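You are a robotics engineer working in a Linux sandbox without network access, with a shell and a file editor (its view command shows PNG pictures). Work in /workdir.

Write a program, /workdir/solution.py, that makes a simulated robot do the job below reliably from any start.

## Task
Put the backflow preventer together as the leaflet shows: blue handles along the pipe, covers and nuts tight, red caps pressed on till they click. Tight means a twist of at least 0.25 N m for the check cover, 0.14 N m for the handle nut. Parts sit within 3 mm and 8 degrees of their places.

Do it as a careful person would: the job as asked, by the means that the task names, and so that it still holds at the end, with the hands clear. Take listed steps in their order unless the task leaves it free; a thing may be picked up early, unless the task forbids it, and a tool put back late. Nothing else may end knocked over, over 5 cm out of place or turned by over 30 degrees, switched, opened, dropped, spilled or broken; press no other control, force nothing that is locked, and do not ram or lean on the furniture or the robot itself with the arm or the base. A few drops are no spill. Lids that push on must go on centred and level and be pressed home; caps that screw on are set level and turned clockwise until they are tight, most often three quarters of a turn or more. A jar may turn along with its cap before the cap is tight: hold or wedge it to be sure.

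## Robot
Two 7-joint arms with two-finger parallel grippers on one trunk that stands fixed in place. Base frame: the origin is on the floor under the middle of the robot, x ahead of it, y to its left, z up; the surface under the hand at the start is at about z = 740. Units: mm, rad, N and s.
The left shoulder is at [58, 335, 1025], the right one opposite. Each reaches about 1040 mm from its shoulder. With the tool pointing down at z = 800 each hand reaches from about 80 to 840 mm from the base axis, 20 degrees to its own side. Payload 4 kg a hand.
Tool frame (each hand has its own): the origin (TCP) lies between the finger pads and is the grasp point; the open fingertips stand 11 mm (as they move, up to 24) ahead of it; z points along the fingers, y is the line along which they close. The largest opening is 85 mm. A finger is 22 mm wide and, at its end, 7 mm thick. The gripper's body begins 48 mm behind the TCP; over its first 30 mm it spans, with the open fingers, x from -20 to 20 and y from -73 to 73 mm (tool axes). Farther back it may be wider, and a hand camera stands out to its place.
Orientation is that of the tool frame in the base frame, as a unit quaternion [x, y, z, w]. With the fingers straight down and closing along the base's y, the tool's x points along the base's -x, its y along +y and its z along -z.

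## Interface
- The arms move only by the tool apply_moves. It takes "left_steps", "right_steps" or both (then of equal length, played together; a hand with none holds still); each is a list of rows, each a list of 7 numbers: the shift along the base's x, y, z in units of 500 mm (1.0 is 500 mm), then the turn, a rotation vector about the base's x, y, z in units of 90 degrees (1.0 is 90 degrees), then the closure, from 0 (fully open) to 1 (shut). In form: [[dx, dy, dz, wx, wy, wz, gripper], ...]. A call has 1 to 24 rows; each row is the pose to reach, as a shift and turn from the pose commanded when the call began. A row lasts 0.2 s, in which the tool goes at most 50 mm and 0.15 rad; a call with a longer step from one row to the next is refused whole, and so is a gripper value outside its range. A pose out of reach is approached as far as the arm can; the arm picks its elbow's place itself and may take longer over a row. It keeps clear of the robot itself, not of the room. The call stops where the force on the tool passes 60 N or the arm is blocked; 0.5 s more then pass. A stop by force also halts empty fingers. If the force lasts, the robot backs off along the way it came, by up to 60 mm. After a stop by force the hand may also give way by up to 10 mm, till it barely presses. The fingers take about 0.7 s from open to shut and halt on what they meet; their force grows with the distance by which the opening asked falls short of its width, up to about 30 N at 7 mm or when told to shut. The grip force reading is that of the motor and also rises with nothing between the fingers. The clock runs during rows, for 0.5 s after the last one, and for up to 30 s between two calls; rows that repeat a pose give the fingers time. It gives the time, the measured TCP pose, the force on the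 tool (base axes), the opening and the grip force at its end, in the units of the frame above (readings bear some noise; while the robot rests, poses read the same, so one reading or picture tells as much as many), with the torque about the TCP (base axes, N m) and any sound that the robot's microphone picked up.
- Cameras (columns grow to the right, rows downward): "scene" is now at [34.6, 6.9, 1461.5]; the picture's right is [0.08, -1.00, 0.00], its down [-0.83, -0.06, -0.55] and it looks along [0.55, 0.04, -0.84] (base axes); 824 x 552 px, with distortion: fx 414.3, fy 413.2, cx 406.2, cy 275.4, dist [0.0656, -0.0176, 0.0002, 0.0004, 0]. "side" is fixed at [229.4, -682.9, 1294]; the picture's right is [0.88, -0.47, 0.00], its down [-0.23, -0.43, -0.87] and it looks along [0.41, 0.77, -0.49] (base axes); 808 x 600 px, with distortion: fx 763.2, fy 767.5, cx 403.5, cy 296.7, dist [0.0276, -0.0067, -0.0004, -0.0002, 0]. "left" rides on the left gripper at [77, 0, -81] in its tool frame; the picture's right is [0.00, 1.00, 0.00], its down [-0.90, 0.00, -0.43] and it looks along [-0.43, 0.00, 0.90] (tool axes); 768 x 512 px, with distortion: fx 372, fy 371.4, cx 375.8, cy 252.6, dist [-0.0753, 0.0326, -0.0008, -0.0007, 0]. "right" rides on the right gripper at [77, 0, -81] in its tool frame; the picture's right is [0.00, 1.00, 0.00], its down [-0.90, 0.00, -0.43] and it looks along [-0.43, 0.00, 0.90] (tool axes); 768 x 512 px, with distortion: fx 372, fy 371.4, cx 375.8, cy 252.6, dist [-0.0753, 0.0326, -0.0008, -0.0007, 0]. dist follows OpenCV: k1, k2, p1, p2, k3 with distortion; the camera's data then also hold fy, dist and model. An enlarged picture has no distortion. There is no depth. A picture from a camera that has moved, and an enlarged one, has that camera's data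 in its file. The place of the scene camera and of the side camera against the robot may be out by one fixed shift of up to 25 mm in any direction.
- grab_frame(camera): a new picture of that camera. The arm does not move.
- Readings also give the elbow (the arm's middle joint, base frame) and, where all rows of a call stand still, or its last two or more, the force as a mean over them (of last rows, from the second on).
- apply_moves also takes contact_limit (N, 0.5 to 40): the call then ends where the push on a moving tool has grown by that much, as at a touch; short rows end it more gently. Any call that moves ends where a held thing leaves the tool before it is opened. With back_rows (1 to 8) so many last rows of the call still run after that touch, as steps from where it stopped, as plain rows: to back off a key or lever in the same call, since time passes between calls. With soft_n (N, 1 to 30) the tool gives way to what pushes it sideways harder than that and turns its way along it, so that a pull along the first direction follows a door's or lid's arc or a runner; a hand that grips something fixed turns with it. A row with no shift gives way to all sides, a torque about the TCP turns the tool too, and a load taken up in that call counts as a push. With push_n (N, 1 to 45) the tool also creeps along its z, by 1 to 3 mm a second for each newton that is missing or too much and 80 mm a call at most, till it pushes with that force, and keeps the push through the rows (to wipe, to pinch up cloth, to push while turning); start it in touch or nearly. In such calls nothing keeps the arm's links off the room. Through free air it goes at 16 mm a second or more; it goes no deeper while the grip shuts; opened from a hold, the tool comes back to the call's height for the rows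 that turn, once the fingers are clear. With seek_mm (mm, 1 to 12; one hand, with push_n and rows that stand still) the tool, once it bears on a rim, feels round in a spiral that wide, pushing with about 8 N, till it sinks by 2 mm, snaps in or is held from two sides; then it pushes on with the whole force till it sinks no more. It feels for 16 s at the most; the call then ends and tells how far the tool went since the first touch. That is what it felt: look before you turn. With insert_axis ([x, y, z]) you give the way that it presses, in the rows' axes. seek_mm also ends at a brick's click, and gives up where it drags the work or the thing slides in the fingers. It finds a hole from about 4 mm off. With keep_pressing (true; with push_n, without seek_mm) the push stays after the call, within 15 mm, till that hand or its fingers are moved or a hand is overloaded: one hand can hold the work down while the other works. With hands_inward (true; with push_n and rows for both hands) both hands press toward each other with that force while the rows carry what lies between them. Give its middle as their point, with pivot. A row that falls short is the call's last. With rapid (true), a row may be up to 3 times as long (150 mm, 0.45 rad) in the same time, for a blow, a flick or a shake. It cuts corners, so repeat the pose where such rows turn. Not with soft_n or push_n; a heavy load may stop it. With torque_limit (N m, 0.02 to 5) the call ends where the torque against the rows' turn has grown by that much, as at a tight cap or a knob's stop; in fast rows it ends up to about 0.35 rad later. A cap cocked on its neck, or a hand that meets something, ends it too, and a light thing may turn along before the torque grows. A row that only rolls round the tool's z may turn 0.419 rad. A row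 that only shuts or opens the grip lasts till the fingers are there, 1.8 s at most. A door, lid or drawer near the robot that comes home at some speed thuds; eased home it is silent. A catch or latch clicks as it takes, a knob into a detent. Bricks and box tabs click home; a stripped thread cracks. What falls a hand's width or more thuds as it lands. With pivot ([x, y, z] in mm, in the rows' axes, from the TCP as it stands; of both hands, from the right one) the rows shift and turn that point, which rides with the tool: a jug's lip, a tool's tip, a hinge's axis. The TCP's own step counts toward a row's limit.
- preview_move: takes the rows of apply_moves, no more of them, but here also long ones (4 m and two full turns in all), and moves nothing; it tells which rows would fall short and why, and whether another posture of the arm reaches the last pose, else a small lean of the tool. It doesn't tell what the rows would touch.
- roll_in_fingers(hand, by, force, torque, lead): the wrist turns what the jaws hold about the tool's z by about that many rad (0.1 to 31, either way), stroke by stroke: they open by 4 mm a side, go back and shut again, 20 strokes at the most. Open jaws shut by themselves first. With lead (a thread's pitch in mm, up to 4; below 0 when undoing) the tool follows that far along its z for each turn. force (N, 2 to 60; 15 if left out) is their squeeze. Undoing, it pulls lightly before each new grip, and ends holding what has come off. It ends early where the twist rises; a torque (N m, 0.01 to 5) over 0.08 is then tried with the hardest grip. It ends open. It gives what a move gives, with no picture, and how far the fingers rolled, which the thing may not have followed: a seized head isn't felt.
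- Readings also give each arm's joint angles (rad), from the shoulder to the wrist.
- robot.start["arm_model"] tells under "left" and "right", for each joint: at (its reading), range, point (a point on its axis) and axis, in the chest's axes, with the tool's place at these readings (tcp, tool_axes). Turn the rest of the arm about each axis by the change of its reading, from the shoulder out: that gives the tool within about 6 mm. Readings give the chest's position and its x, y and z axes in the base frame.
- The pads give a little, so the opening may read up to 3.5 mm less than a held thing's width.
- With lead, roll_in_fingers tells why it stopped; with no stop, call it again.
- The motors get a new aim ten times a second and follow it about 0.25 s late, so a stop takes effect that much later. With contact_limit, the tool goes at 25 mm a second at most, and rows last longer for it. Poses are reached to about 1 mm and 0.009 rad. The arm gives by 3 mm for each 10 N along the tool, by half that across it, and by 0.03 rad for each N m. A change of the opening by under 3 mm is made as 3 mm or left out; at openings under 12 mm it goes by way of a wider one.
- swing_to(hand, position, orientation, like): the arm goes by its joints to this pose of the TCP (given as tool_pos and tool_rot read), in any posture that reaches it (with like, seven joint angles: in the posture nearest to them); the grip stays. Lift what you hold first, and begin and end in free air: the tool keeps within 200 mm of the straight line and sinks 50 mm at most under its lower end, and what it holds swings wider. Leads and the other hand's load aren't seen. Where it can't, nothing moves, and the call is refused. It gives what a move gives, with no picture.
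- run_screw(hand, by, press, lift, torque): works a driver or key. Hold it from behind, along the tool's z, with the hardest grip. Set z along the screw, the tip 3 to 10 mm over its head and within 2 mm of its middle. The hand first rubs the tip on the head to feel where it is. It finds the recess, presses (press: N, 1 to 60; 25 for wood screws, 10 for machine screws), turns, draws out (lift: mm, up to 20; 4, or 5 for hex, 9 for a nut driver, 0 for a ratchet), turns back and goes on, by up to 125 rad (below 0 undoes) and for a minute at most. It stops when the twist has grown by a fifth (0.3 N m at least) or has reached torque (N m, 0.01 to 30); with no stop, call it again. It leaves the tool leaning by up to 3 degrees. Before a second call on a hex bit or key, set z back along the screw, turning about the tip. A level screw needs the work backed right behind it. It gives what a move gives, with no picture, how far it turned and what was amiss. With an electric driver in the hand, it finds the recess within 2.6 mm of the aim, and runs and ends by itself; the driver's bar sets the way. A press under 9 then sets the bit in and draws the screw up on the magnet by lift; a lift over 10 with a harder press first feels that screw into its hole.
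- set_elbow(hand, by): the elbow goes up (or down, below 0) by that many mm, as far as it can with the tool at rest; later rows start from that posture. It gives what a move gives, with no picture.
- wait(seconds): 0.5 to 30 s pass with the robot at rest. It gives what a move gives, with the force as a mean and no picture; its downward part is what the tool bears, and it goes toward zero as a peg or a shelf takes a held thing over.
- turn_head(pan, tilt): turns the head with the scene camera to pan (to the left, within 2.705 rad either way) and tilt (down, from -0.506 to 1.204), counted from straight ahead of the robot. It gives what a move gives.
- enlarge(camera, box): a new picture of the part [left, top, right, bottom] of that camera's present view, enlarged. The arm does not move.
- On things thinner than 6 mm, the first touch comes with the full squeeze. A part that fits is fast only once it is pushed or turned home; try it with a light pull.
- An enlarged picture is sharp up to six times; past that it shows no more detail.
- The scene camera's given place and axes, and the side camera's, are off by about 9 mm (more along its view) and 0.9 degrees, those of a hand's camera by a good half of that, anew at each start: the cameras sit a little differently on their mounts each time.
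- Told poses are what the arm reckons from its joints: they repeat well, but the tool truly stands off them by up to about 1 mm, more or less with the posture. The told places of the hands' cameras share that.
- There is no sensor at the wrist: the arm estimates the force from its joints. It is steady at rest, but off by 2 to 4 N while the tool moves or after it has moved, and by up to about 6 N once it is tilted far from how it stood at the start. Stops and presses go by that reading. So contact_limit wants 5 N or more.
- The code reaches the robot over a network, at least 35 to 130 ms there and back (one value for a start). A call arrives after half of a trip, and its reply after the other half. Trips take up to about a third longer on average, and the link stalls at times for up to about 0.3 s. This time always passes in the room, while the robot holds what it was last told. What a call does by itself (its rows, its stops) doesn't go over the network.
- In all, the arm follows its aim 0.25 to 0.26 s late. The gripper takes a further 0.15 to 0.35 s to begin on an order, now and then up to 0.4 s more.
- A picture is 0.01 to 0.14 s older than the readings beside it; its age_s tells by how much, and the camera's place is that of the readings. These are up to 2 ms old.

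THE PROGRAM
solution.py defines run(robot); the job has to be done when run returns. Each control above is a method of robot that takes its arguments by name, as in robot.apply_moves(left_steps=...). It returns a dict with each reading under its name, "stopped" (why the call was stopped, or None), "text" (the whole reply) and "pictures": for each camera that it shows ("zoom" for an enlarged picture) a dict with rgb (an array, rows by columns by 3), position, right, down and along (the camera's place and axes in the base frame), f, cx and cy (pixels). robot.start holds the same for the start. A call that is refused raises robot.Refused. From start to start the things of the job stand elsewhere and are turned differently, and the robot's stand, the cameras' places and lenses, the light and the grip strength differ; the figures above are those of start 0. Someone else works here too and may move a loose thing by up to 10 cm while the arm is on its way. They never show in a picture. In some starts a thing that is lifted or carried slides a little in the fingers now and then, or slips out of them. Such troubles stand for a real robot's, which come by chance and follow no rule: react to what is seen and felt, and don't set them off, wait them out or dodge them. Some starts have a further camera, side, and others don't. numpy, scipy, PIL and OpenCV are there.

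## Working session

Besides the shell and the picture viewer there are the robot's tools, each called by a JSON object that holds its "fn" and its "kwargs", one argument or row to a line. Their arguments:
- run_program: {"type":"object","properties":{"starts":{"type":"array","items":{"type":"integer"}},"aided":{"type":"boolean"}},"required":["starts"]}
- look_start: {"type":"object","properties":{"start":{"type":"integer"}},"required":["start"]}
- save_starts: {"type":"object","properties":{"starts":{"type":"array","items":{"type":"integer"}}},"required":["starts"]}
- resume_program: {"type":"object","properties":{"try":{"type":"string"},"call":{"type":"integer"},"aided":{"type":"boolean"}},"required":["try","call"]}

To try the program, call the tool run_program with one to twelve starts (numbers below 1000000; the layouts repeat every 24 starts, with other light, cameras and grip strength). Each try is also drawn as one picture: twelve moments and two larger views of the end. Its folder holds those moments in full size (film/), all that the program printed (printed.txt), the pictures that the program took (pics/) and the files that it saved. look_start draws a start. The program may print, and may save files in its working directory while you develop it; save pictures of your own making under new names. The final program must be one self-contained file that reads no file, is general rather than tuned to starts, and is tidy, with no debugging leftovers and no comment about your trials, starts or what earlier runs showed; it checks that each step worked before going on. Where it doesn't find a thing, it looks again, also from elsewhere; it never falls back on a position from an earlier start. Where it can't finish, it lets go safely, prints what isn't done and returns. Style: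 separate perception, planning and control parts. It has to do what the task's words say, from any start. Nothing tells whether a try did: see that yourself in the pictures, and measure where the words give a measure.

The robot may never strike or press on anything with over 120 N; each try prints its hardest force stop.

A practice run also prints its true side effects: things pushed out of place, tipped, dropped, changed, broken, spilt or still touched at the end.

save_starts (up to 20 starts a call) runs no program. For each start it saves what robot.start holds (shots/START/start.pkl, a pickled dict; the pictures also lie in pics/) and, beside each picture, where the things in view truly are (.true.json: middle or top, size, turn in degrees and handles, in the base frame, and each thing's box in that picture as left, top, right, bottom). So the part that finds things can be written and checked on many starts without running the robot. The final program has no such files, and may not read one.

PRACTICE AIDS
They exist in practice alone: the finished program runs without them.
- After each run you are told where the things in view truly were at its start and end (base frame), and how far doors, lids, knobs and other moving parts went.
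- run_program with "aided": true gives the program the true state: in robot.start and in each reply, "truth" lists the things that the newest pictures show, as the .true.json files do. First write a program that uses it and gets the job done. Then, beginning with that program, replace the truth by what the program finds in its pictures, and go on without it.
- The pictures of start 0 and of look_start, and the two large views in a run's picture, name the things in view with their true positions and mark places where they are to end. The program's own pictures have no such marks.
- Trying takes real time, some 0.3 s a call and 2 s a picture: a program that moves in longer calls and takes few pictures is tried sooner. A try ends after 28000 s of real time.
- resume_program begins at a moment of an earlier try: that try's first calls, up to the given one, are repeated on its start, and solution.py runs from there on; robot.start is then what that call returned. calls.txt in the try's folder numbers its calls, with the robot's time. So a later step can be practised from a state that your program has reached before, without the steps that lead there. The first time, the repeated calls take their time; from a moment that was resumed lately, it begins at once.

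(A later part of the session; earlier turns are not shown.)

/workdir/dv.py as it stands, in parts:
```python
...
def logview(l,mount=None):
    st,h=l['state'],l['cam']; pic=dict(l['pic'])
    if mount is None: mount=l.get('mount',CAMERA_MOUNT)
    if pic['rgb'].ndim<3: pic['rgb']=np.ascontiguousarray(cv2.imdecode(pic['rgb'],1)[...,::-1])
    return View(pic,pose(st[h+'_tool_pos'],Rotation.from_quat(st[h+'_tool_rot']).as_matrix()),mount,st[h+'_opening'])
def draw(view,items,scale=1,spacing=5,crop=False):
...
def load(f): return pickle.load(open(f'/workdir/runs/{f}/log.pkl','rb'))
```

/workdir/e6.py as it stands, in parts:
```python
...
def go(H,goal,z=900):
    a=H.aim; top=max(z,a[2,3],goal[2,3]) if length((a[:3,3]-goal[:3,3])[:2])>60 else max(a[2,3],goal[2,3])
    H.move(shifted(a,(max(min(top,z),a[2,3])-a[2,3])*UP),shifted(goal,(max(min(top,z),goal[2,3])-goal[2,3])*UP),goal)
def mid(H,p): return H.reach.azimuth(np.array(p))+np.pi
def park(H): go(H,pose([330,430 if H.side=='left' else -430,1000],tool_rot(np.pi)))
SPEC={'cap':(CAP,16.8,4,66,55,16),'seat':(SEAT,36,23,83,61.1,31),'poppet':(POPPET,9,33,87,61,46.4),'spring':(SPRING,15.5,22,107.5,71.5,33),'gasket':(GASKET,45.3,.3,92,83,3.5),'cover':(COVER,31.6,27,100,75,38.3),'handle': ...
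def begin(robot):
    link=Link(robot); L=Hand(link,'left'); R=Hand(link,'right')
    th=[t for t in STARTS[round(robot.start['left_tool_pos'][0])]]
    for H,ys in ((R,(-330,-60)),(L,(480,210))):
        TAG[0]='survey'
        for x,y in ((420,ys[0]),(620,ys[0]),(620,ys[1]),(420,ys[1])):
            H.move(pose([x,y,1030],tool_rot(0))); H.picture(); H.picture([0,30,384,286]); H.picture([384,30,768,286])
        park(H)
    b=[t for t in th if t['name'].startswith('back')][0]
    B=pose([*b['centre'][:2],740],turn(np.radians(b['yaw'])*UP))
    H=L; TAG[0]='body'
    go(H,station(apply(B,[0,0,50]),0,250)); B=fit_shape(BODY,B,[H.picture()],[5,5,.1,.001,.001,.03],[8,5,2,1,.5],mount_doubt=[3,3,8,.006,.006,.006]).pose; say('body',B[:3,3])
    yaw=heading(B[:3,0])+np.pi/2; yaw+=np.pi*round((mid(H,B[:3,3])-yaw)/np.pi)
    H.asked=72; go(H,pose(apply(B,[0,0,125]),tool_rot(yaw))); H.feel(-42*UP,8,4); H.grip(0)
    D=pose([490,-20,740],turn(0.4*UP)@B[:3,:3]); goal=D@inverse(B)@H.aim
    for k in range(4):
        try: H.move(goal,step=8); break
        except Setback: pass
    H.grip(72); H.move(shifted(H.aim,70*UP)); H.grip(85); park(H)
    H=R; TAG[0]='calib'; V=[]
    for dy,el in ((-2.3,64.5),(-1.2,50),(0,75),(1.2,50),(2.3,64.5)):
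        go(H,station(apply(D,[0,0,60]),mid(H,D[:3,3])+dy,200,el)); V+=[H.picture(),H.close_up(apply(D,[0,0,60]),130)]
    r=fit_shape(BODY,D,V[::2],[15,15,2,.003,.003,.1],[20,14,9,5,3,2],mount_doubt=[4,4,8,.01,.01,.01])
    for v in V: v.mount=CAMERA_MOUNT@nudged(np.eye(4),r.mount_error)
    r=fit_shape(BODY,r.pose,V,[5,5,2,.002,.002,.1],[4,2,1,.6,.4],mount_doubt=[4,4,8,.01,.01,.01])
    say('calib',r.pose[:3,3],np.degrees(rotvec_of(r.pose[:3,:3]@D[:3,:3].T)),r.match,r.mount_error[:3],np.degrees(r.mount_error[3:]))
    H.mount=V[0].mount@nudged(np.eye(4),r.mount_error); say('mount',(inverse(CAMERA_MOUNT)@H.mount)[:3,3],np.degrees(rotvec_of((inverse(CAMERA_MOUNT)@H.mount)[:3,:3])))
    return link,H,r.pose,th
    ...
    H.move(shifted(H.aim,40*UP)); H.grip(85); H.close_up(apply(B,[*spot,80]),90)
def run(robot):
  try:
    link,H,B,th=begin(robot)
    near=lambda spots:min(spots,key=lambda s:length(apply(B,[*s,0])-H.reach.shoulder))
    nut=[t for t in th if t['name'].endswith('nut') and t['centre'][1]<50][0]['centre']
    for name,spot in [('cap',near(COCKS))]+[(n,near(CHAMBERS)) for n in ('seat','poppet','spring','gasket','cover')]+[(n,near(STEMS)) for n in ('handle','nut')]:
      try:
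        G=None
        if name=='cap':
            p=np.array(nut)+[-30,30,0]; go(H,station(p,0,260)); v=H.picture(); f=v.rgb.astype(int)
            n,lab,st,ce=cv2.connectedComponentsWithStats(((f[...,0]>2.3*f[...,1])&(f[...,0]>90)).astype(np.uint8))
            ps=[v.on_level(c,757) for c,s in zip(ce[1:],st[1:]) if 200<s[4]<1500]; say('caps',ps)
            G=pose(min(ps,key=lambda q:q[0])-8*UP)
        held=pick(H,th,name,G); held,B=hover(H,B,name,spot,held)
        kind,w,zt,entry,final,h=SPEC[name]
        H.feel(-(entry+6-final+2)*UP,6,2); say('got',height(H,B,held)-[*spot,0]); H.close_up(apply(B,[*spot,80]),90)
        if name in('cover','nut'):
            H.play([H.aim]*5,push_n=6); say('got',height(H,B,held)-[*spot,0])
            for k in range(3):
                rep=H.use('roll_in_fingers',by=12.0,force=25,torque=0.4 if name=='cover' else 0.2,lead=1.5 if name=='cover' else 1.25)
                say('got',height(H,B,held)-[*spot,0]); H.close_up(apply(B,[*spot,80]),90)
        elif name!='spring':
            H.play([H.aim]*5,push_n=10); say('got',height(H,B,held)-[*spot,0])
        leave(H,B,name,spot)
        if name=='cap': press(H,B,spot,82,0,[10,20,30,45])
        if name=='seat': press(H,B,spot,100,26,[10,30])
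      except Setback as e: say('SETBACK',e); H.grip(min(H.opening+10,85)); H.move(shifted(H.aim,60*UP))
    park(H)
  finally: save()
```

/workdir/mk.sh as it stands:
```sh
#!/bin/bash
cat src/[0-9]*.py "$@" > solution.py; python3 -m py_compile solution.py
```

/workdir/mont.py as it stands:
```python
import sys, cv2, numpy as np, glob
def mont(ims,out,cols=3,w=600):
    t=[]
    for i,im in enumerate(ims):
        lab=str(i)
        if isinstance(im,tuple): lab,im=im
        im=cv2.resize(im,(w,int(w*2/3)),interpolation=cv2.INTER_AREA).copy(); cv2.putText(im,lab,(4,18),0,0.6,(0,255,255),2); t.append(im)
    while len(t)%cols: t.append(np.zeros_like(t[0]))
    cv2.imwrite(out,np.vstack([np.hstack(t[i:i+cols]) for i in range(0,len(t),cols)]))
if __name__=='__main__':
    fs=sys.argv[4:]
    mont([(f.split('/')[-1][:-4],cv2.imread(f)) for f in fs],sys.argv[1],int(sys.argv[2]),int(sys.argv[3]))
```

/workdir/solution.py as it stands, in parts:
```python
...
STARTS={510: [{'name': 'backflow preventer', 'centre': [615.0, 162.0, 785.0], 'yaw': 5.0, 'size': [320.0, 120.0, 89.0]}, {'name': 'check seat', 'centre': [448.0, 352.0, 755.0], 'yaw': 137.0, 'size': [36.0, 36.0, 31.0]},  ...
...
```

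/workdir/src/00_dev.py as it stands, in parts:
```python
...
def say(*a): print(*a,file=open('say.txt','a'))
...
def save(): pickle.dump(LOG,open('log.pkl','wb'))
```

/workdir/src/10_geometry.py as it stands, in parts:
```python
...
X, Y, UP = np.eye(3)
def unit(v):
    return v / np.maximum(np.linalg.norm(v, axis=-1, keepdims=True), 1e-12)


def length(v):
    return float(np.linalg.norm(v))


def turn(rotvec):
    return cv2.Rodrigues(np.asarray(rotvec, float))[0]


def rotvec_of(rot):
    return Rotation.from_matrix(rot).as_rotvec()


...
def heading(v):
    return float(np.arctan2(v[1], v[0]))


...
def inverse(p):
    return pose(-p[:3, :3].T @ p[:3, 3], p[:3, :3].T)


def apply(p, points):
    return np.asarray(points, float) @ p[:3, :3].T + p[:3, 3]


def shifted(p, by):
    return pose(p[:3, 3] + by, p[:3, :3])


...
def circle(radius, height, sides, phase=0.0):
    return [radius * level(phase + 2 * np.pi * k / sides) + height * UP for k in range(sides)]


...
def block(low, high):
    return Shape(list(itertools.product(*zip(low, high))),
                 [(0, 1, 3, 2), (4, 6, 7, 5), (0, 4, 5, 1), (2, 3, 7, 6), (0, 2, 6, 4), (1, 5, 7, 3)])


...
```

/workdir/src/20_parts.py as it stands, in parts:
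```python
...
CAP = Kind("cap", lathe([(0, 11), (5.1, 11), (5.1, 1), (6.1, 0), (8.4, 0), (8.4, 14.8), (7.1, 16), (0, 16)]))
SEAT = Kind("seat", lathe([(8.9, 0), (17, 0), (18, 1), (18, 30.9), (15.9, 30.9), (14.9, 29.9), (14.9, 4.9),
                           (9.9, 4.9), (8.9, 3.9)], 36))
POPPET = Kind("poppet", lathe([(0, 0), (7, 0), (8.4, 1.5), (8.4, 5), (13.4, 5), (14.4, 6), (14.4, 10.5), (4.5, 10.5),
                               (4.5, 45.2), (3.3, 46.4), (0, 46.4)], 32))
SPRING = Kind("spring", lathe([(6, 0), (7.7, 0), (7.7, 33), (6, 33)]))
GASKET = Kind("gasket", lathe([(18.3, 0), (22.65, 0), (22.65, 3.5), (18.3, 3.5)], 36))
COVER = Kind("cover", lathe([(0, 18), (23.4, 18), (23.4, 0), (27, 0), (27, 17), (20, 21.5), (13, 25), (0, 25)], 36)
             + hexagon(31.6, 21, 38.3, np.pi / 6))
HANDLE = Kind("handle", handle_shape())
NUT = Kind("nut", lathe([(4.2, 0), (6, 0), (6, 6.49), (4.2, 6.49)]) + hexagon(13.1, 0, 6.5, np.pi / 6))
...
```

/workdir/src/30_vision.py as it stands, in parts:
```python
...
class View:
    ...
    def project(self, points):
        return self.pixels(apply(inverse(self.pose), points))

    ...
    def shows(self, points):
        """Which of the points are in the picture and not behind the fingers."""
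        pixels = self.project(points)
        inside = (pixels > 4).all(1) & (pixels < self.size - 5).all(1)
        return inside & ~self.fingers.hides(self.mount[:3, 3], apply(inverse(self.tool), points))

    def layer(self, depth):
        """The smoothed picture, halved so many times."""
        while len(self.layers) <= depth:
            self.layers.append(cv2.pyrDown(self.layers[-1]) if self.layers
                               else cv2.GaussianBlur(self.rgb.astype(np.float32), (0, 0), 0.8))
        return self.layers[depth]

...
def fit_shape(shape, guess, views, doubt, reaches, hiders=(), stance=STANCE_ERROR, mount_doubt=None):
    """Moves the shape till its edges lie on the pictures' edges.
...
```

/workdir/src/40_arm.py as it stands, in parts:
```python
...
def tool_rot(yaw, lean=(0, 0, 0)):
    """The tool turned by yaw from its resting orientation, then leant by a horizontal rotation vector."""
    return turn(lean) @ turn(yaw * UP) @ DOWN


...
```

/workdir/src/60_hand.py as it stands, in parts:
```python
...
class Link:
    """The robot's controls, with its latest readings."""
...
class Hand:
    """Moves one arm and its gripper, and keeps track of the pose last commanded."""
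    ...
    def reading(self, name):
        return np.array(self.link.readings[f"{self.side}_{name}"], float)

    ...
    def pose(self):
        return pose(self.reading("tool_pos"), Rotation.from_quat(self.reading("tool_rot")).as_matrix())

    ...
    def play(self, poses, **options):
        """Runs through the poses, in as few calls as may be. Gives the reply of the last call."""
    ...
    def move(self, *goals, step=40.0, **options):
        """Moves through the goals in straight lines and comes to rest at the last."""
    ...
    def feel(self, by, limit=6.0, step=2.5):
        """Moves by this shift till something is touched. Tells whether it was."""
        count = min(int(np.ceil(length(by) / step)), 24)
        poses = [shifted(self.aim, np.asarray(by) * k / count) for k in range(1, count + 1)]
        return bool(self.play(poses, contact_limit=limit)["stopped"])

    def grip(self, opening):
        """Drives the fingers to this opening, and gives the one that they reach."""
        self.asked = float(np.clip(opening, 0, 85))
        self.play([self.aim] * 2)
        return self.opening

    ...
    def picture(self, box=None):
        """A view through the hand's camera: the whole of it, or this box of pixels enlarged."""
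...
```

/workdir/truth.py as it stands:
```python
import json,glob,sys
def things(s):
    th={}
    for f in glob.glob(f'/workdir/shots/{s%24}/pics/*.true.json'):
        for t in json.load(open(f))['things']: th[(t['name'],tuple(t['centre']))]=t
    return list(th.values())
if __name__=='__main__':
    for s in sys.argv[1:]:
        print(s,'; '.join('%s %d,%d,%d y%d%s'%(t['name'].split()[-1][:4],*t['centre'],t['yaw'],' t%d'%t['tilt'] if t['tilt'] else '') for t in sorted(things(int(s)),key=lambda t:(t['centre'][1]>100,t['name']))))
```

View /workdir/runs/010_start18/film.png

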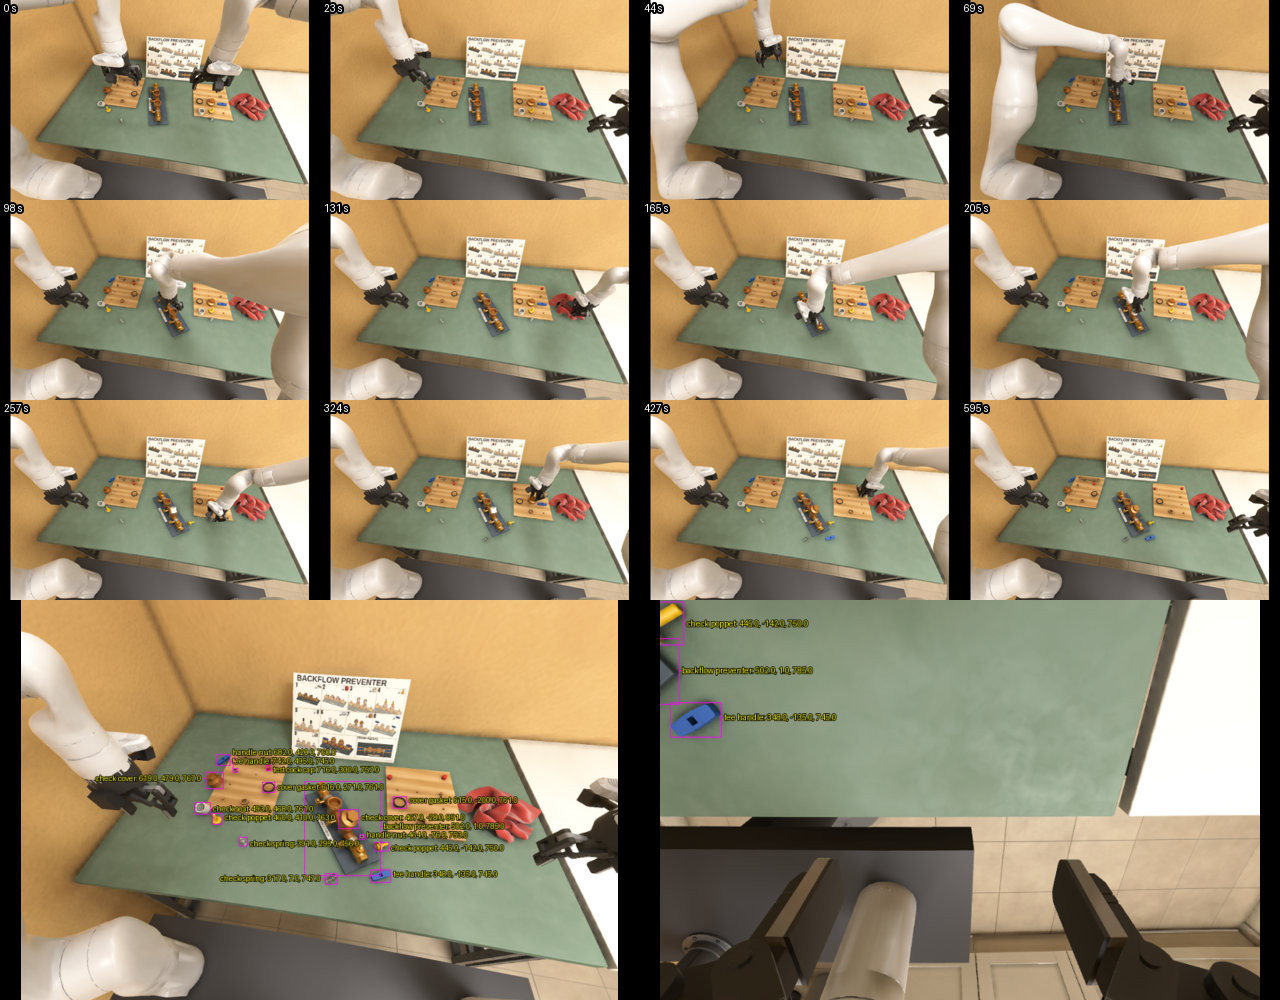

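```bash
cd /workdir && python3 truth.py 4 8 15 21 | cut -c1-420 && cat > starts.py <<'EOF'
import pickle,truth,sys
d={round(pickle.load(open(f'shots/{s}/start.pkl','rb'))['left_tool_pos'][0]):(s,[{k:t[k] for k in('name','centre','yaw','size','tilt')} for t in truth.things(s)]) for s in map(int,sys.argv[1:])}
assert len(d)==len(sys.argv)-1
open('tmp/starts.py','w').write('STARTS=%r\n'%d)
EOF
python3 starts.py 4 8 15 21 && python3 - <<'EOF'
s=open('e6.py').read()
head=s[:s.index('def begin(')]
open('xl3.py','w').write(head)
open('e7.py','w').write('''
def run(robot):
  try:
    link=Link(robot); L=Hand(link,'left'); R=Hand(link,'right')
    n,th=STARTS[round(robot.start['left_tool_pos'][0])]
    for H,ys in ((R,(-330,-60)),(L,(480,210))):
        TAG[0]='survey'
        for x,y in ((420,ys[0]),(620,ys[0]),(620,ys[1]),(420,ys[1])):
            H.move(pose([x,y,1030],tool_rot(0))); H.picture(); H.picture([0,30,384,286]); H.picture([384,30,768,286])
        park(H)
    b=[t for t in th if t['name'].startswith('back')][0]
    B=pose([*b['centre'][:2],740],turn(np.radians(b['yaw'])*UP))
    H=L if b['centre'][1]>0 else R
    yaw=heading(B[:3,0])+np.pi/2; yaw+=np.pi*round((mid(H,B[:3,3])-yaw)/np.pi)
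    H.asked=72; go(H,pose(apply(B,[0,0,125]),tool_rot(yaw))); H.feel(-42*UP,8,4); H.grip(0); say('body')
    d={4:[-110,-25,0],8:[-110,-20,0],15:[-120,0,0],21:[-85,40,0]}[n]; d=np.array(d,float); z0=H.pose[2,3]; R0=H.pose[:3,:3]
    for sign,lift,step in ((1,0,3),(-1,4,3),(1,8,3),(-1,4,5)):
        say('lift',lift,'step',step); start=H.pose[:3,3]*[1,1,0]+(z0+lift)*UP
        try:
            H.play([pose(start,R0)]*3)
            N=int(length(d)/step); ps=[pose(start+sign*d*k/N,R0) for k in range(1,N+1)]
            for i in range(0,N,13):
                r=H.play(ps[i:i+13]); say('lag',H.pose[:3,3]-ps[i:i+13][-1][:3,3],np.degrees(rotvec_of(H.pose[:3,:3]@R0.T)),H.reading('torque'))
                if r['stopped']: break
        except Setback as e: say(e)
        H.play([pose(H.pose[:3,3]*[1,1,0]+z0*UP-sign*unit(d)*2,R0)]*3); H.grip(72); H.grip(0)
    H.grip(72); H.move(shifted(H.aim,70*UP)); park(H)
  finally: save()
''')
EOF
./mk.sh tmp/starts.py xl3.py e7.py
```

```text
4 cove 598,-210,769 y29; popp 530,-7,750 y48 t105; seat 545,-100,765 y-90; spri 463,-143,756 y121; gask 615,-100,761 y-90; nut 680,-250,761 y-90; hand 682,-128,755 y129; prev 635,207,785 y4; cove 625,483,768 y-160; popp 457,382,763 y-54; seat 519,423,764 y44; spri 498,317,747 y-5 t90; gask 615,380,761 y-90; nut 680,530,760 y-90; hand 674,603,749 y1 t90; cap 709,444,757 y-110
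8 cove 615,-125,769 y-90; popp 545,-120,776 y-90; seat 538,5,760 y18 t19; spri 369,-73,756 y171; gask 615,-50,761 y-90; nut 680,-200,761 y-90; hand 687,-167,755 y-177; prev 621,202,785 y-87; cove 684,504,768 y-1; popp 446,359,750 y-81 t105; seat 483,447,760 y-121 t18; spri 573,553,765 y-72; gask 615,430,761 y-90; nut 680,580,760 y-90; hand 615,580,754 y-90; cap 654,618,757 y-54
15 prev 662,-14,785 y-2; cove 715,-275,769 y-90; popp 645,-270,776 y-90; seat 636,-151,762 y121 t29; spri 550,-201,756 y-38; gask 715,-200,761 y-90; nut 780,-350,761 y-90; hand 715,-350,755 y-90; cove 709,377,768 y-90; popp 621,304,772 y90; seat 545,234,755 y65; spri 660,397,765 y-5; gask 709,302,761 y-90; nut 774,452,760 y-90; hand 709,452,754 y-90; cap 845,491,757 y-174
21 prev 570,-78,785 y154; cove 615,-375,769 y-90; popp 560,-345,773 y-115 t15; seat 543,-279,765 y166; spri 580,-459,766 y141; gask 615,-300,761 y-90; nut 680,-450,761 y-90; hand 615,-450,755 y-90; cove 615,255,768 y-90; popp 543,157,772 y148; seat 441,140,755 y-106; spri 492,374,756 y173; gask 615,180,761 y-90; nut 680,330,760 y-90; hand 615,330,754 y-90; cap 695,211,757 y89
```

{"fn": "run_program", "kwargs": {
  "starts": [4,8,15,21]
}}

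```text
start 4: the program ran to its end; ended at 116 s after 71 calls; force stops 0; side effects: none; picture: runs/011_start4/film.png
truly, at the start (base frame, mm): backflow preventer middle [635.0, 207.0, 785.0], turned 4.0 degrees; check seat middle [519.0, 423.0, 764.0], turned 44.0 degrees; check poppet middle [457.0, 382.0, 763.0], turned -54.0 degrees; check spring middle [498.0, 317.0, 747.0], turned -5.0 degrees; cover gasket middle [615.0, 380.0, 761.0], turned -90.0 degrees; tee handle middle [674.0, 603.0, 749.0], turned 1.0 degrees; check seat middle [545.0, -100.0, 765.0], turned -90.0 degrees; check poppet middle [530.0, -7.0, 750.0], turned 48.0 degrees; check spring middle [463.0, -143.0, 756.0], turned 121.0 degrees; cover gasket middle [615.0, -100.0, 761.0], turned -90.0 degrees; tee handle middle [682.0, -128.0, 755.0], turned 129.0 degrees; check cover middle [625.0, 483.0, 768.0], turned -160.0 degrees; handle nut middle [680.0, 530.0, 760.0], turned -90.0 degrees; test cock cap middle [709.0, 444.0, 757.0], turned -110.0 degrees; check cover middle [598.0, -210.0, 769.0], turned 29.0 degrees; handle nut middle [680.0, -250.0, 761.0], turned -90.0 degrees
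truly, at the end (base frame, mm): backflow preventer middle [619.0, 209.0, 785.0], turned 3.0 degrees; check seat middle [519.0, 423.0, 764.0], turned 44.0 degrees; check poppet middle [457.0, 382.0, 763.0], turned -54.0 degrees; check spring middle [498.0, 317.0, 747.0], turned -5.0 degrees; cover gasket middle [615.0, 380.0, 761.0], turned -90.0 degrees; tee handle middle [674.0, 603.0, 749.0], turned 1.0 degrees; check seat middle [545.0, -100.0, 765.0], turned -90.0 degrees; check poppet middle [530.0, -7.0, 750.0], turned 48.0 degrees; check spring middle [463.0, -143.0, 756.0], turned 121.0 degrees; cover gasket middle [615.0, -100.0, 761.0], turned -90.0 degrees; tee handle middle [682.0, -128.0, 755.0], turned 129.0 degrees; check cover middle [625.0, 483.0, 768.0], turned -160.0 degrees; handle nut middle [680.0, 530.0, 760.0], turned -90.0 degrees; test cock cap middle [709.0, 444.0, 757.0], turned -110.0 degrees; check cover middle [598.0, -210.0, 769.0], turned 29.0 degrees; handle nut middle [680.0, -250.0, 761.0], turned -90.0 degrees

start 8: the program ran to its end; ended at 119 s after 71 calls; force stops 0; side effects: none; picture: runs/011_start8/film.png
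truly, at the start (base frame, mm): backflow preventer middle [621.0, 202.0, 785.0], turned -87.0 degrees; check seat middle [483.0, 447.0, 760.0], turned -121.0 degrees; check poppet middle [446.0, 359.0, 750.0], turned -81.0 degrees; check spring middle [573.0, 553.0, 765.0], turned -72.0 degrees; cover gasket middle [615.0, 430.0, 761.0], turned -90.0 degrees; tee handle middle [615.0, 580.0, 754.0], turned -90.0 degrees; check seat middle [538.0, 5.0, 760.0], turned 18.0 degrees; check poppet middle [545.0, -120.0, 776.0], turned -90.0 degrees; check spring middle [369.0, -73.0, 756.0], turned 171.0 degrees; cover gasket middle [615.0, -50.0, 761.0], turned -90.0 degrees; tee handle middle [687.0, -167.0, 755.0], turned -177.0 degrees; check cover middle [684.0, 504.0, 768.0], turned -1.0 degrees; handle nut middle [680.0, 580.0, 760.0], turned -90.0 degrees; test cock cap middle [654.0, 618.0, 757.0], turned -54.0 degrees; check cover middle [615.0, -125.0, 769.0], turned -90.0 degrees; handle nut middle [680.0, -200.0, 761.0], turned -90.0 degrees
truly, at the end (base frame, mm): backflow preventer middle [618.0, 195.0, 785.0], turned -87.0 degrees; check seat middle [483.0, 447.0, 760.0], turned -121.0 degrees; check poppet middle [446.0, 359.0, 750.0], turned -81.0 degrees; check spring middle [573.0, 553.0, 765.0], turned -72.0 degrees; cover gasket middle [615.0, 430.0, 761.0], turned -90.0 degrees; tee handle middle [615.0, 580.0, 754.0], turned -90.0 degrees; check seat middle [538.0, 5.0, 760.0], turned 18.0 degrees; check poppet middle [545.0, -120.0, 776.0], turned -90.0 degrees; check spring middle [369.0, -73.0, 756.0], turned 171.0 degrees; cover gasket middle [615.0, -50.0, 761.0], turned -90.0 degrees; tee handle middle [687.0, -167.0, 755.0], turned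 -177.0 degrees; check cover middle [684.0, 504.0, 768.0], turned -1.0 degrees; handle nut middle [680.0, 580.0, 760.0], turned -90.0 degrees; test cock cap middle [654.0, 618.0, 757.0], turned -54.0 degrees; check cover middle [615.0, -125.0, 769.0], turned -90.0 degrees; handle nut middle [680.0, -200.0, 761.0], turned -90.0 degrees

start 15: the program ran to its end; ended at 134 s after 76 calls; force stops 0; side effects: none; picture: runs/011_start15/film.png
truly, at the start (base frame, mm): backflow preventer middle [662.0, -14.0, 785.0], turned -2.0 degrees; check seat middle [545.0, 234.0, 755.0], turned 65.0 degrees; check poppet middle [621.0, 304.0, 772.0], turned 90.0 degrees; check spring middle [660.0, 397.0, 765.0], turned -5.0 degrees; cover gasket middle [709.0, 302.0, 761.0], turned -90.0 degrees; tee handle middle [709.0, 452.0, 754.0], turned -90.0 degrees; check seat middle [636.0, -151.0, 762.0], turned 121.0 degrees; check poppet middle [645.0, -270.0, 776.0], turned -90.0 degrees; check spring middle [550.0, -201.0, 756.0], turned -38.0 degrees; cover gasket middle [715.0, -200.0, 761.0], turned -90.0 degrees; tee handle middle [715.0, -350.0, 755.0], turned -90.0 degrees; check cover middle [709.0, 377.0, 768.0], turned -90.0 degrees; handle nut middle [774.0, 452.0, 760.0], turned -90.0 degrees; test cock cap middle [845.0, 491.0, 757.0], turned -174.0 degrees; check cover middle [715.0, -275.0, 769.0], turned -90.0 degrees; handle nut middle [780.0, -350.0, 761.0], turned -90.0 degrees
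truly, at the end (base frame, mm): backflow preventer middle [647.0, -17.0, 785.0], turned -2.0 degrees; check seat middle [545.0, 234.0, 755.0], turned 65.0 degrees; check poppet middle [621.0, 304.0, 772.0], turned 90.0 degrees; check spring middle [660.0, 397.0, 765.0], turned -5.0 degrees; cover gasket middle [709.0, 302.0, 761.0], turned -90.0 degrees; tee handle middle [709.0, 452.0, 754.0], turned -90.0 degrees; check seat middle [636.0, -151.0, 762.0], turned 121.0 degrees; check poppet middle [645.0, -270.0, 776.0], turned -90.0 degrees; check spring middle [550.0, -201.0, 756.0], turned -38.0 degrees; cover gasket middle [715.0, -200.0, 761.0], turned -90.0 degrees; tee handle middle [715.0, -350.0, 755.0], turned -90.0 degrees; check cover middle [709.0, 377.0, 768.0], turned -90.0 degrees; handle nut middle [774.0, 452.0, 760.0], turned -90.0 degrees; test cock cap middle [845.0, 491.0, 757.0], turned -174.0 degrees; check cover middle [715.0, -275.0, 769.0], turned -90.0 degrees; handle nut middle [780.0, -350.0, 761.0], turned -90.0 degrees

start 21: the program ran to its end; ended at 125 s after 73 calls; force stops 0; side effects: none; picture: runs/011_start21/film.png
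truly, at the start (base frame, mm): backflow preventer middle [570.0, -78.0, 785.0], turned 154.0 degrees; check seat middle [441.0, 140.0, 755.0], turned -106.0 degrees; check poppet middle [543.0, 157.0, 772.0], turned 148.0 degrees; check spring middle [492.0, 374.0, 756.0], turned 173.0 degrees; cover gasket middle [615.0, 180.0, 761.0], turned -90.0 degrees; tee handle middle [615.0, 330.0, 754.0], turned -90.0 degrees; check seat middle [543.0, -279.0, 765.0], turned 166.0 degrees; check poppet middle [560.0, -345.0, 773.0], turned -115.0 degrees; check spring middle [580.0, -459.0, 766.0], turned 141.0 degrees; cover gasket middle [615.0, -300.0, 761.0], turned -90.0 degrees; tee handle middle [615.0, -450.0, 755.0], turned -90.0 degrees; check cover middle [615.0, 255.0, 768.0], turned -90.0 degrees; handle nut middle [680.0, 330.0, 760.0], turned -90.0 degrees; test cock cap middle [695.0, 211.0, 757.0], turned 89.0 degrees; check cover middle [615.0, -375.0, 769.0], turned -90.0 degrees; handle nut middle [680.0, -450.0, 761.0], turned -90.0 degrees
truly, at the end (base frame, mm): backflow preventer middle [566.0, -74.0, 785.0], turned 155.0 degrees; check seat middle [441.0, 140.0, 755.0], turned -106.0 degrees; check poppet middle [543.0, 157.0, 772.0], turned 148.0 degrees; check spring middle [492.0, 374.0, 756.0], turned 173.0 degrees; cover gasket middle [615.0, 180.0, 761.0], turned -90.0 degrees; tee handle middle [615.0, 330.0, 754.0], turned -90.0 degrees; check seat middle [543.0, -279.0, 765.0], turned 166.0 degrees; check poppet middle [560.0, -345.0, 773.0], turned -115.0 degrees; check spring middle [580.0, -459.0, 766.0], turned 141.0 degrees; cover gasket middle [615.0, -300.0, 761.0], turned -90.0 degrees; tee handle middle [615.0, -450.0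, 755.0], turned -90.0 degrees; check cover middle [615.0, 255.0, 768.0], turned -90.0 degrees; handle nut middle [680.0, 330.0, 760.0], turned -90.0 degrees; test cock cap middle [695.0, 211.0, 757.0], turned 89.0 degrees; check cover middle [615.0, -375.0, 769.0], turned -90.0 degrees; handle nut middle [680.0, -450.0, 761.0], turned -90.0 degrees
```

```bash
cd /workdir && for s in 4 8 15 21; do echo == $s; sed -n '/^body/,$p' runs/011_start$s/say.txt | python3 -c "
import sys,re
F=''
for l in sys.stdin:
    if l.startswith('  .'):
        F=re.search(r'F\[.*?\] T\S+ o\S+',l).group(0)+(' STOP '+l.split('hand): ')[1][:20] if 'stopped' in l else '')
    elif l.startswith('lag'): print('  ',re.sub(r'(\.\d)\d',r'\1',l.strip()),F)
    else: print(l.strip())
" | awk '/^lift/{print;n=0;next} {n++; if(n==2||/STOP/)print}'; done
```

```text
== 4
lift 0 step 3
   lag [13.2   6.0  0.8 ] [ 0.1  -0.7  0.7] [ 0.    0.3 -0.0] F[24.2, 5.3, 0.0] T-0.01 o54.3/28.0
lift 4 step 3
   lag [-15.    -5.8  -5.1 ] [-0.1  0.8 -0.5] [-0.1  -0.3  0.1] F[-25.6, -4.0, -1.3] T0.12 o54.3/28.4
lift 8 step 3
   lag [13.    6.2 -0.6 ] [ 0.1 -0.8  0.5] [0.0 0.1 0.0] F[23.4, 5.4, -8.1] T0.06 o54.3/28.9
lift 4 step 5
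   lag [-34.7  -4.5  -3.8] [ 0.5  3.9 -1.2] [-0.2 -0.8 -0.2 ] F[-39.1, -7.0, 5.8] T-0.2 o55.2/28.3
== 8
lift 0 step 3
   lag [14.5   5.6  2.3 ] [ 0.2 -1.1  0.2] [ 0.0  0.2 -0.0] F[23.1, 5.3, -0.7] T-0.06 o54.3/38.8
lift 4 step 3
   lag [-15.2   -5.9  -4.  ] [ 0.3  1.3 -0.6] [0.2 0.   0.0] F[-24.9, -5.4, 1.0] T0.05 o54.3/39.1
lift 8 step 3
   lag [11.1   4.8 -2.4 ] [ 0.2 -0.9  0.3] [ 0.4 -0.0  0.1] F[18.8, 4.1, -9.1] T0.11 o54.3/38.8
lift 4 step 5
   lag [-16.2  -8.6  -5.2] [ 0.2   1.2 -0.2] [ 0.0 -0.3   0.1] F[-26.8, -7.4, 0.8] T0.16 o54.3/38.2
== 15
lift 0 step 3
   lag [15.7 -6.1 -0.1] [ 0.1 -0.9 -0.8] [0.2 0.2 0.1] F[27.1, -0.8, -0.1] T0.12 o54.3/33.8
lift 4 step 3
   lag [-15.    5.5  -4.3] [-0.0  0.7  0.4] [ 0.2 -0.5  0.1] F[-23.7, -1.3, -0.8] T0.17 o54.3/34.3
lift 8 step 3
   lag [11.8 -5.4 -3.3] [-0.1  -0.8 -0.8] [ 0.2 -0.6 -0.2] F[20.0, -0.9, -10.2] T-0.23 o54.3/33.8
lift 4 step 5
   lag [-34.4   1.1  -4.4] [-1.4  3.3  1.0] [ 0.4  -0.5  0.0] F[-39.5, -3.1, 6.9] T0.06 o55.1/33.9
== 21
lift 0 step 3
   lag [ 15.4 -11.7  -1.2 ] [-0.3  -0.5 -1.0] [0.3 0.0 0.0] F[22.1, -12.5, -0.3] T0.03 o54.4/44.3
lift 4 step 3
   lag [-14.1  11.0  -3.3 ] [0.2 0.8 1.4 ] [ 0.1 -0.5  0.2] F[-23.5, 9.1, -6.6] T0.29 o54.4/44.4
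lift 8 step 3
   lag [11.5 -9.9 -4.9 ] [-0.4 -0.4  -0.9] [0.3 0.0 0.1] F[19.2, -10.6, -8.1] T0.18 o54.4/43.9
lift 4 step 5
   lag [-22.8  17.1  -5.3] [0.2 0.9 1.2] [-0.3 -1.1  0.1] F[-33.7, 14.4, -3.6] T0.12 o54.4/45.1
```

```bash
cd /workdir && python3 - <<'EOF'
from dv import *
L=[l for l in load('011_start4') if l['tag']=='survey']
o=[draw(logview(l),[]) for l in L[::3]]
L=[l for l in load('011_start15') if l['tag']=='survey']
o+=[draw(logview(L[i]),[]) for i in (3,15,4,5)]
mont(o,'tmp/a.png',4,480)
EOF
```

```text
(no output)
```

View /workdir/tmp/a.png

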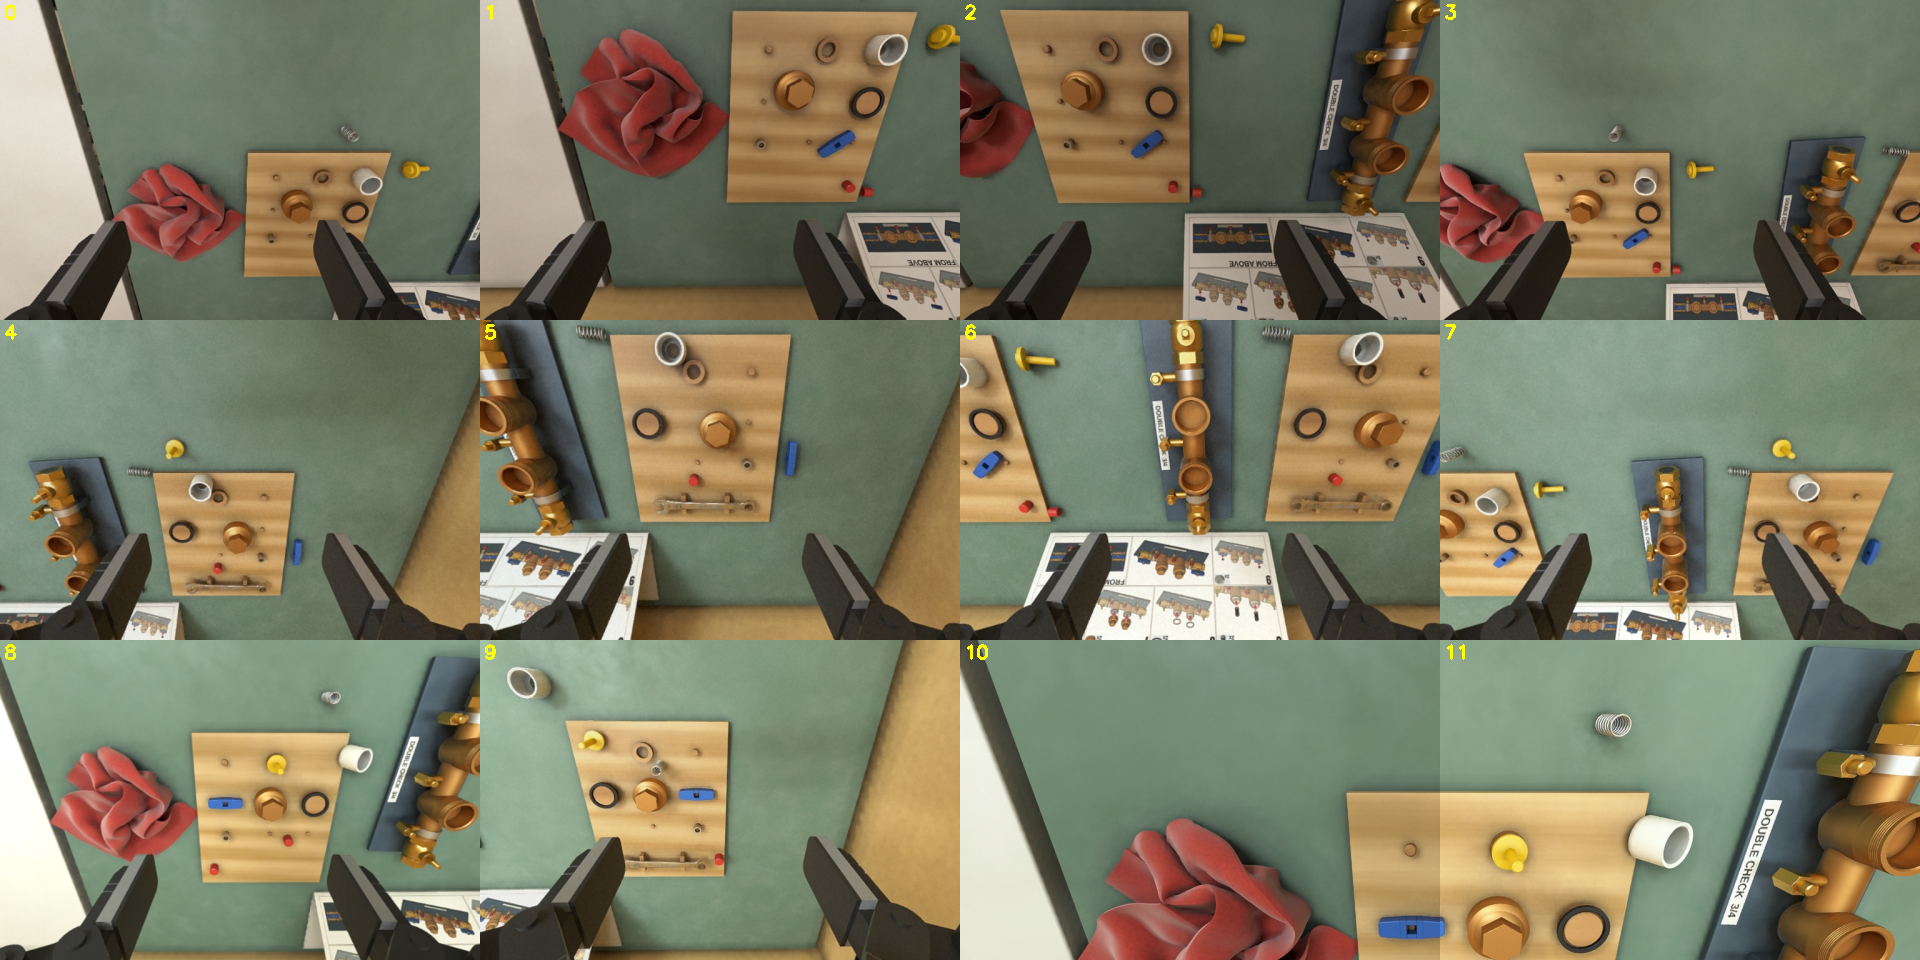

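```bash
cd /workdir && cat > tmp/t2.py <<'EOF'
from dv import *
import truth
K={'cap':(CAP,16),'seat':(SEAT,31),'poppet':(POPPET,46.4),'spring':(SPRING,33),'gasket':(GASKET,3.5),'cover':(COVER,38.3),'handle':(HANDLE,11),'nut':(NUT,6.5)}
def sil(v,sh,T):
    m=np.zeros(v.rgb.shape[:2],np.uint8); uv=v.project(apply(T,sh.vertices))
    if abs(uv).max()>3000: return m
    for f in uv[sh.faces]: cv2.fillConvexPoly(m,np.int32(f*8),1,8,3)
    return m
data={}
for run,s in (('011',4),('011',8),('011',15),('011',21),('010',9),('010',18),('010',23)):
    th=truth.things(s); tabs=[]
    for l in [l for l in load(f'{run}_start{s}') if l['tag']=='survey' and l['box']]:
        v=logview(l); f=np.log(v.layer(0)+6); ch=np.dstack([f[...,0]-f[...,1],f[...,2]-f[...,1],f[...,1]])
        g=(ch[...,0]<-.08)&(ch[...,1]<-.02)&(ch[...,1]>-.4)
        if g.mean()<.1: continue
        tab=np.median(ch[g],0); tabs.append(tab); ch=ch-tab
        data.setdefault('table',[]).append(ch[g][::300])
        w=(ch[...,0]>.3)&(ch[...,1]<-.2); data.setdefault('woodish',[]).append(ch[w][::100])
        for t in th:
            n=t['name'].split()[-1]
            if t['tilt']: continue
            if n=='preventer':
                n='plate'; sh=block((-150,45,9),(150,56,10)); T=pose([*t['centre'][:2],740],turn(np.radians(t['yaw'])*UP))
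                if apply(inverse(T),v.pose[:3,3])[1]<0: continue
            else: sh=K[n][0].shape; T=pose(np.array(t['centre'])-K[n][1]/2*UP,turn(np.radians(t['yaw'])*UP))
            if not v.shows(apply(T,sh.vertices)).all(): continue
            if n!='plate': T=fit_shape(sh,T,[v],[4,4,.1,.001,.001,.001],[6,4,2,1]).pose
            m=cv2.erode(sil(v,sh,T),np.ones((3,3)))>0
            if m.sum(): data.setdefault(n,[]).append(ch[m][np.random.randint(0,m.sum(),150)])
    tabs=np.array(tabs); print(s,l['cam'],np.median(tabs[:6],0),np.ptp(tabs[:6],axis=0),np.median(tabs[-6:],0),np.ptp(tabs[-6:],axis=0))
col=dict(table=(0,160,0),woodish=(120,160,200),cap=(0,0,255),seat=(255,255,255),poppet=(0,255,255),spring=(255,255,0),gasket=(110,110,110),cover=(0,90,255),handle=(255,60,0),nut=(255,0,255),plate=(200,120,120))
im=np.zeros((700,1400,3),np.uint8)
for x in np.arange(-1,2,.25): cv2.line(im,(int(260+x*250),0),(int(260+x*250),700),(50,50,50) if x else (120,120,120))
for y in np.arange(-2,1.5,.25): cv2.line(im,(0,int(250-y*220)),(1400,int(250-y*220)),(50,50,50) if y else (120,120,120))
for n,c in col.items():
    d=np.concatenate(data[n]); print('%8s'%n,len(d),*[np.percentile(d[:,k],[5,25,50,75,95]) for k in range(3)])
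    for a,b,l in d[np.random.randint(0,len(d),2500)]:
        cv2.circle(im,(int(260+a*250),int(250-b*220)),0,c); cv2.circle(im,(int(1010+a*250),int(250-l*220)),0,c)
cv2.imwrite('tmp/a.png',im)
EOF
python3 - < tmp/t2.py
```

```text
4 left [-0.12 -0.16  4.73] [0.01 0.02 0.28] [-0.15 -0.15  4.68] [0.03 0.06 0.27]
8 left [-0.14 -0.14  4.59] [0.01 0.02 0.27] [-0.11 -0.17  4.72] [0.03 0.07 0.15]
15 left [-0.17 -0.16  5.08] [0.03 0.02 0.26] [-0.16 -0.17  5.06] [0.01 0.06 0.31]
21 left [-0.17 -0.15  4.87] [0.01 0.02 0.15] [-0.24 -0.12  4.74] [0.02 0.05 0.24]
9 left [-0.13 -0.17  4.79] [0.01 0.01 0.07] [-0.14 -0.11  4.94] [0.03 0.05 0.27]
18 left [-0.09 -0.21  4.89] [0.   0.01 0.09] [-0.09 -0.21  4.89] [0.   0.01 0.09]
23 left [-0.1  -0.19  4.81] [0.01 0.01 0.28] [-0.12 -0.17  4.88] [0.03 0.06 0.12]
   table 78113 [-0.02 -0.01 -0.    0.01  0.02] [-0.02 -0.01 -0.    0.01  0.02] [-0.14 -0.04  0.    0.03  0.09]
 woodish 80860 [0.33 0.35 0.38 0.42 0.59] [-0.76 -0.34 -0.29 -0.25 -0.21] [-0.71 -0.08  0.09  0.18  0.3 ]
     cap 1050 [0.88 1.11 1.22 1.28 1.33] [-0.35 -0.22 -0.12 -0.07  0.  ] [-1.14 -0.89 -0.74 -0.65 -0.46]
    seat 2550 [0.14 0.16 0.18 0.21 0.31] [-0.19 -0.01  0.06  0.09  0.12] [-0.5  -0.18  0.04  0.35  0.63]
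  poppet 3000 [0.23 0.34 0.37 0.39 0.48] [-1.92 -1.42 -1.04 -0.71 -0.21] [-0.28  0.09  0.25  0.37  0.48]
  spring 3300 [-0.    0.13  0.16  0.21  0.32] [-0.13 -0.01  0.06  0.11  0.15] [-0.5  -0.26 -0.06  0.16  0.39]
  gasket 4200 [0.16 0.19 0.22 0.34 0.45] [-0.3  -0.12  0.06  0.1   0.13] [-1.53 -0.99 -0.88 -0.8  -0.01]
   cover 3300 [0.41 0.5  0.56 0.63 0.7 ] [-0.83 -0.66 -0.52 -0.44 -0.32] [-0.77 -0.47 -0.19 -0.01  0.31]
  handle 2700 [-0.36 -0.31 -0.27 -0.09  0.36] [-0.2   0.58  0.66  0.7   0.74] [-0.91 -0.36 -0.27 -0.2  -0.05]
     nut 3000 [0.26 0.32 0.38 0.41 0.47] [-0.36 -0.28 -0.21 -0.11 -0.  ] [-1.   -0.44 -0.1   0.05  0.19]Traceback (most recent call last):
  File "<stdin>", line 36, in <module>
KeyError: 'plate'
```

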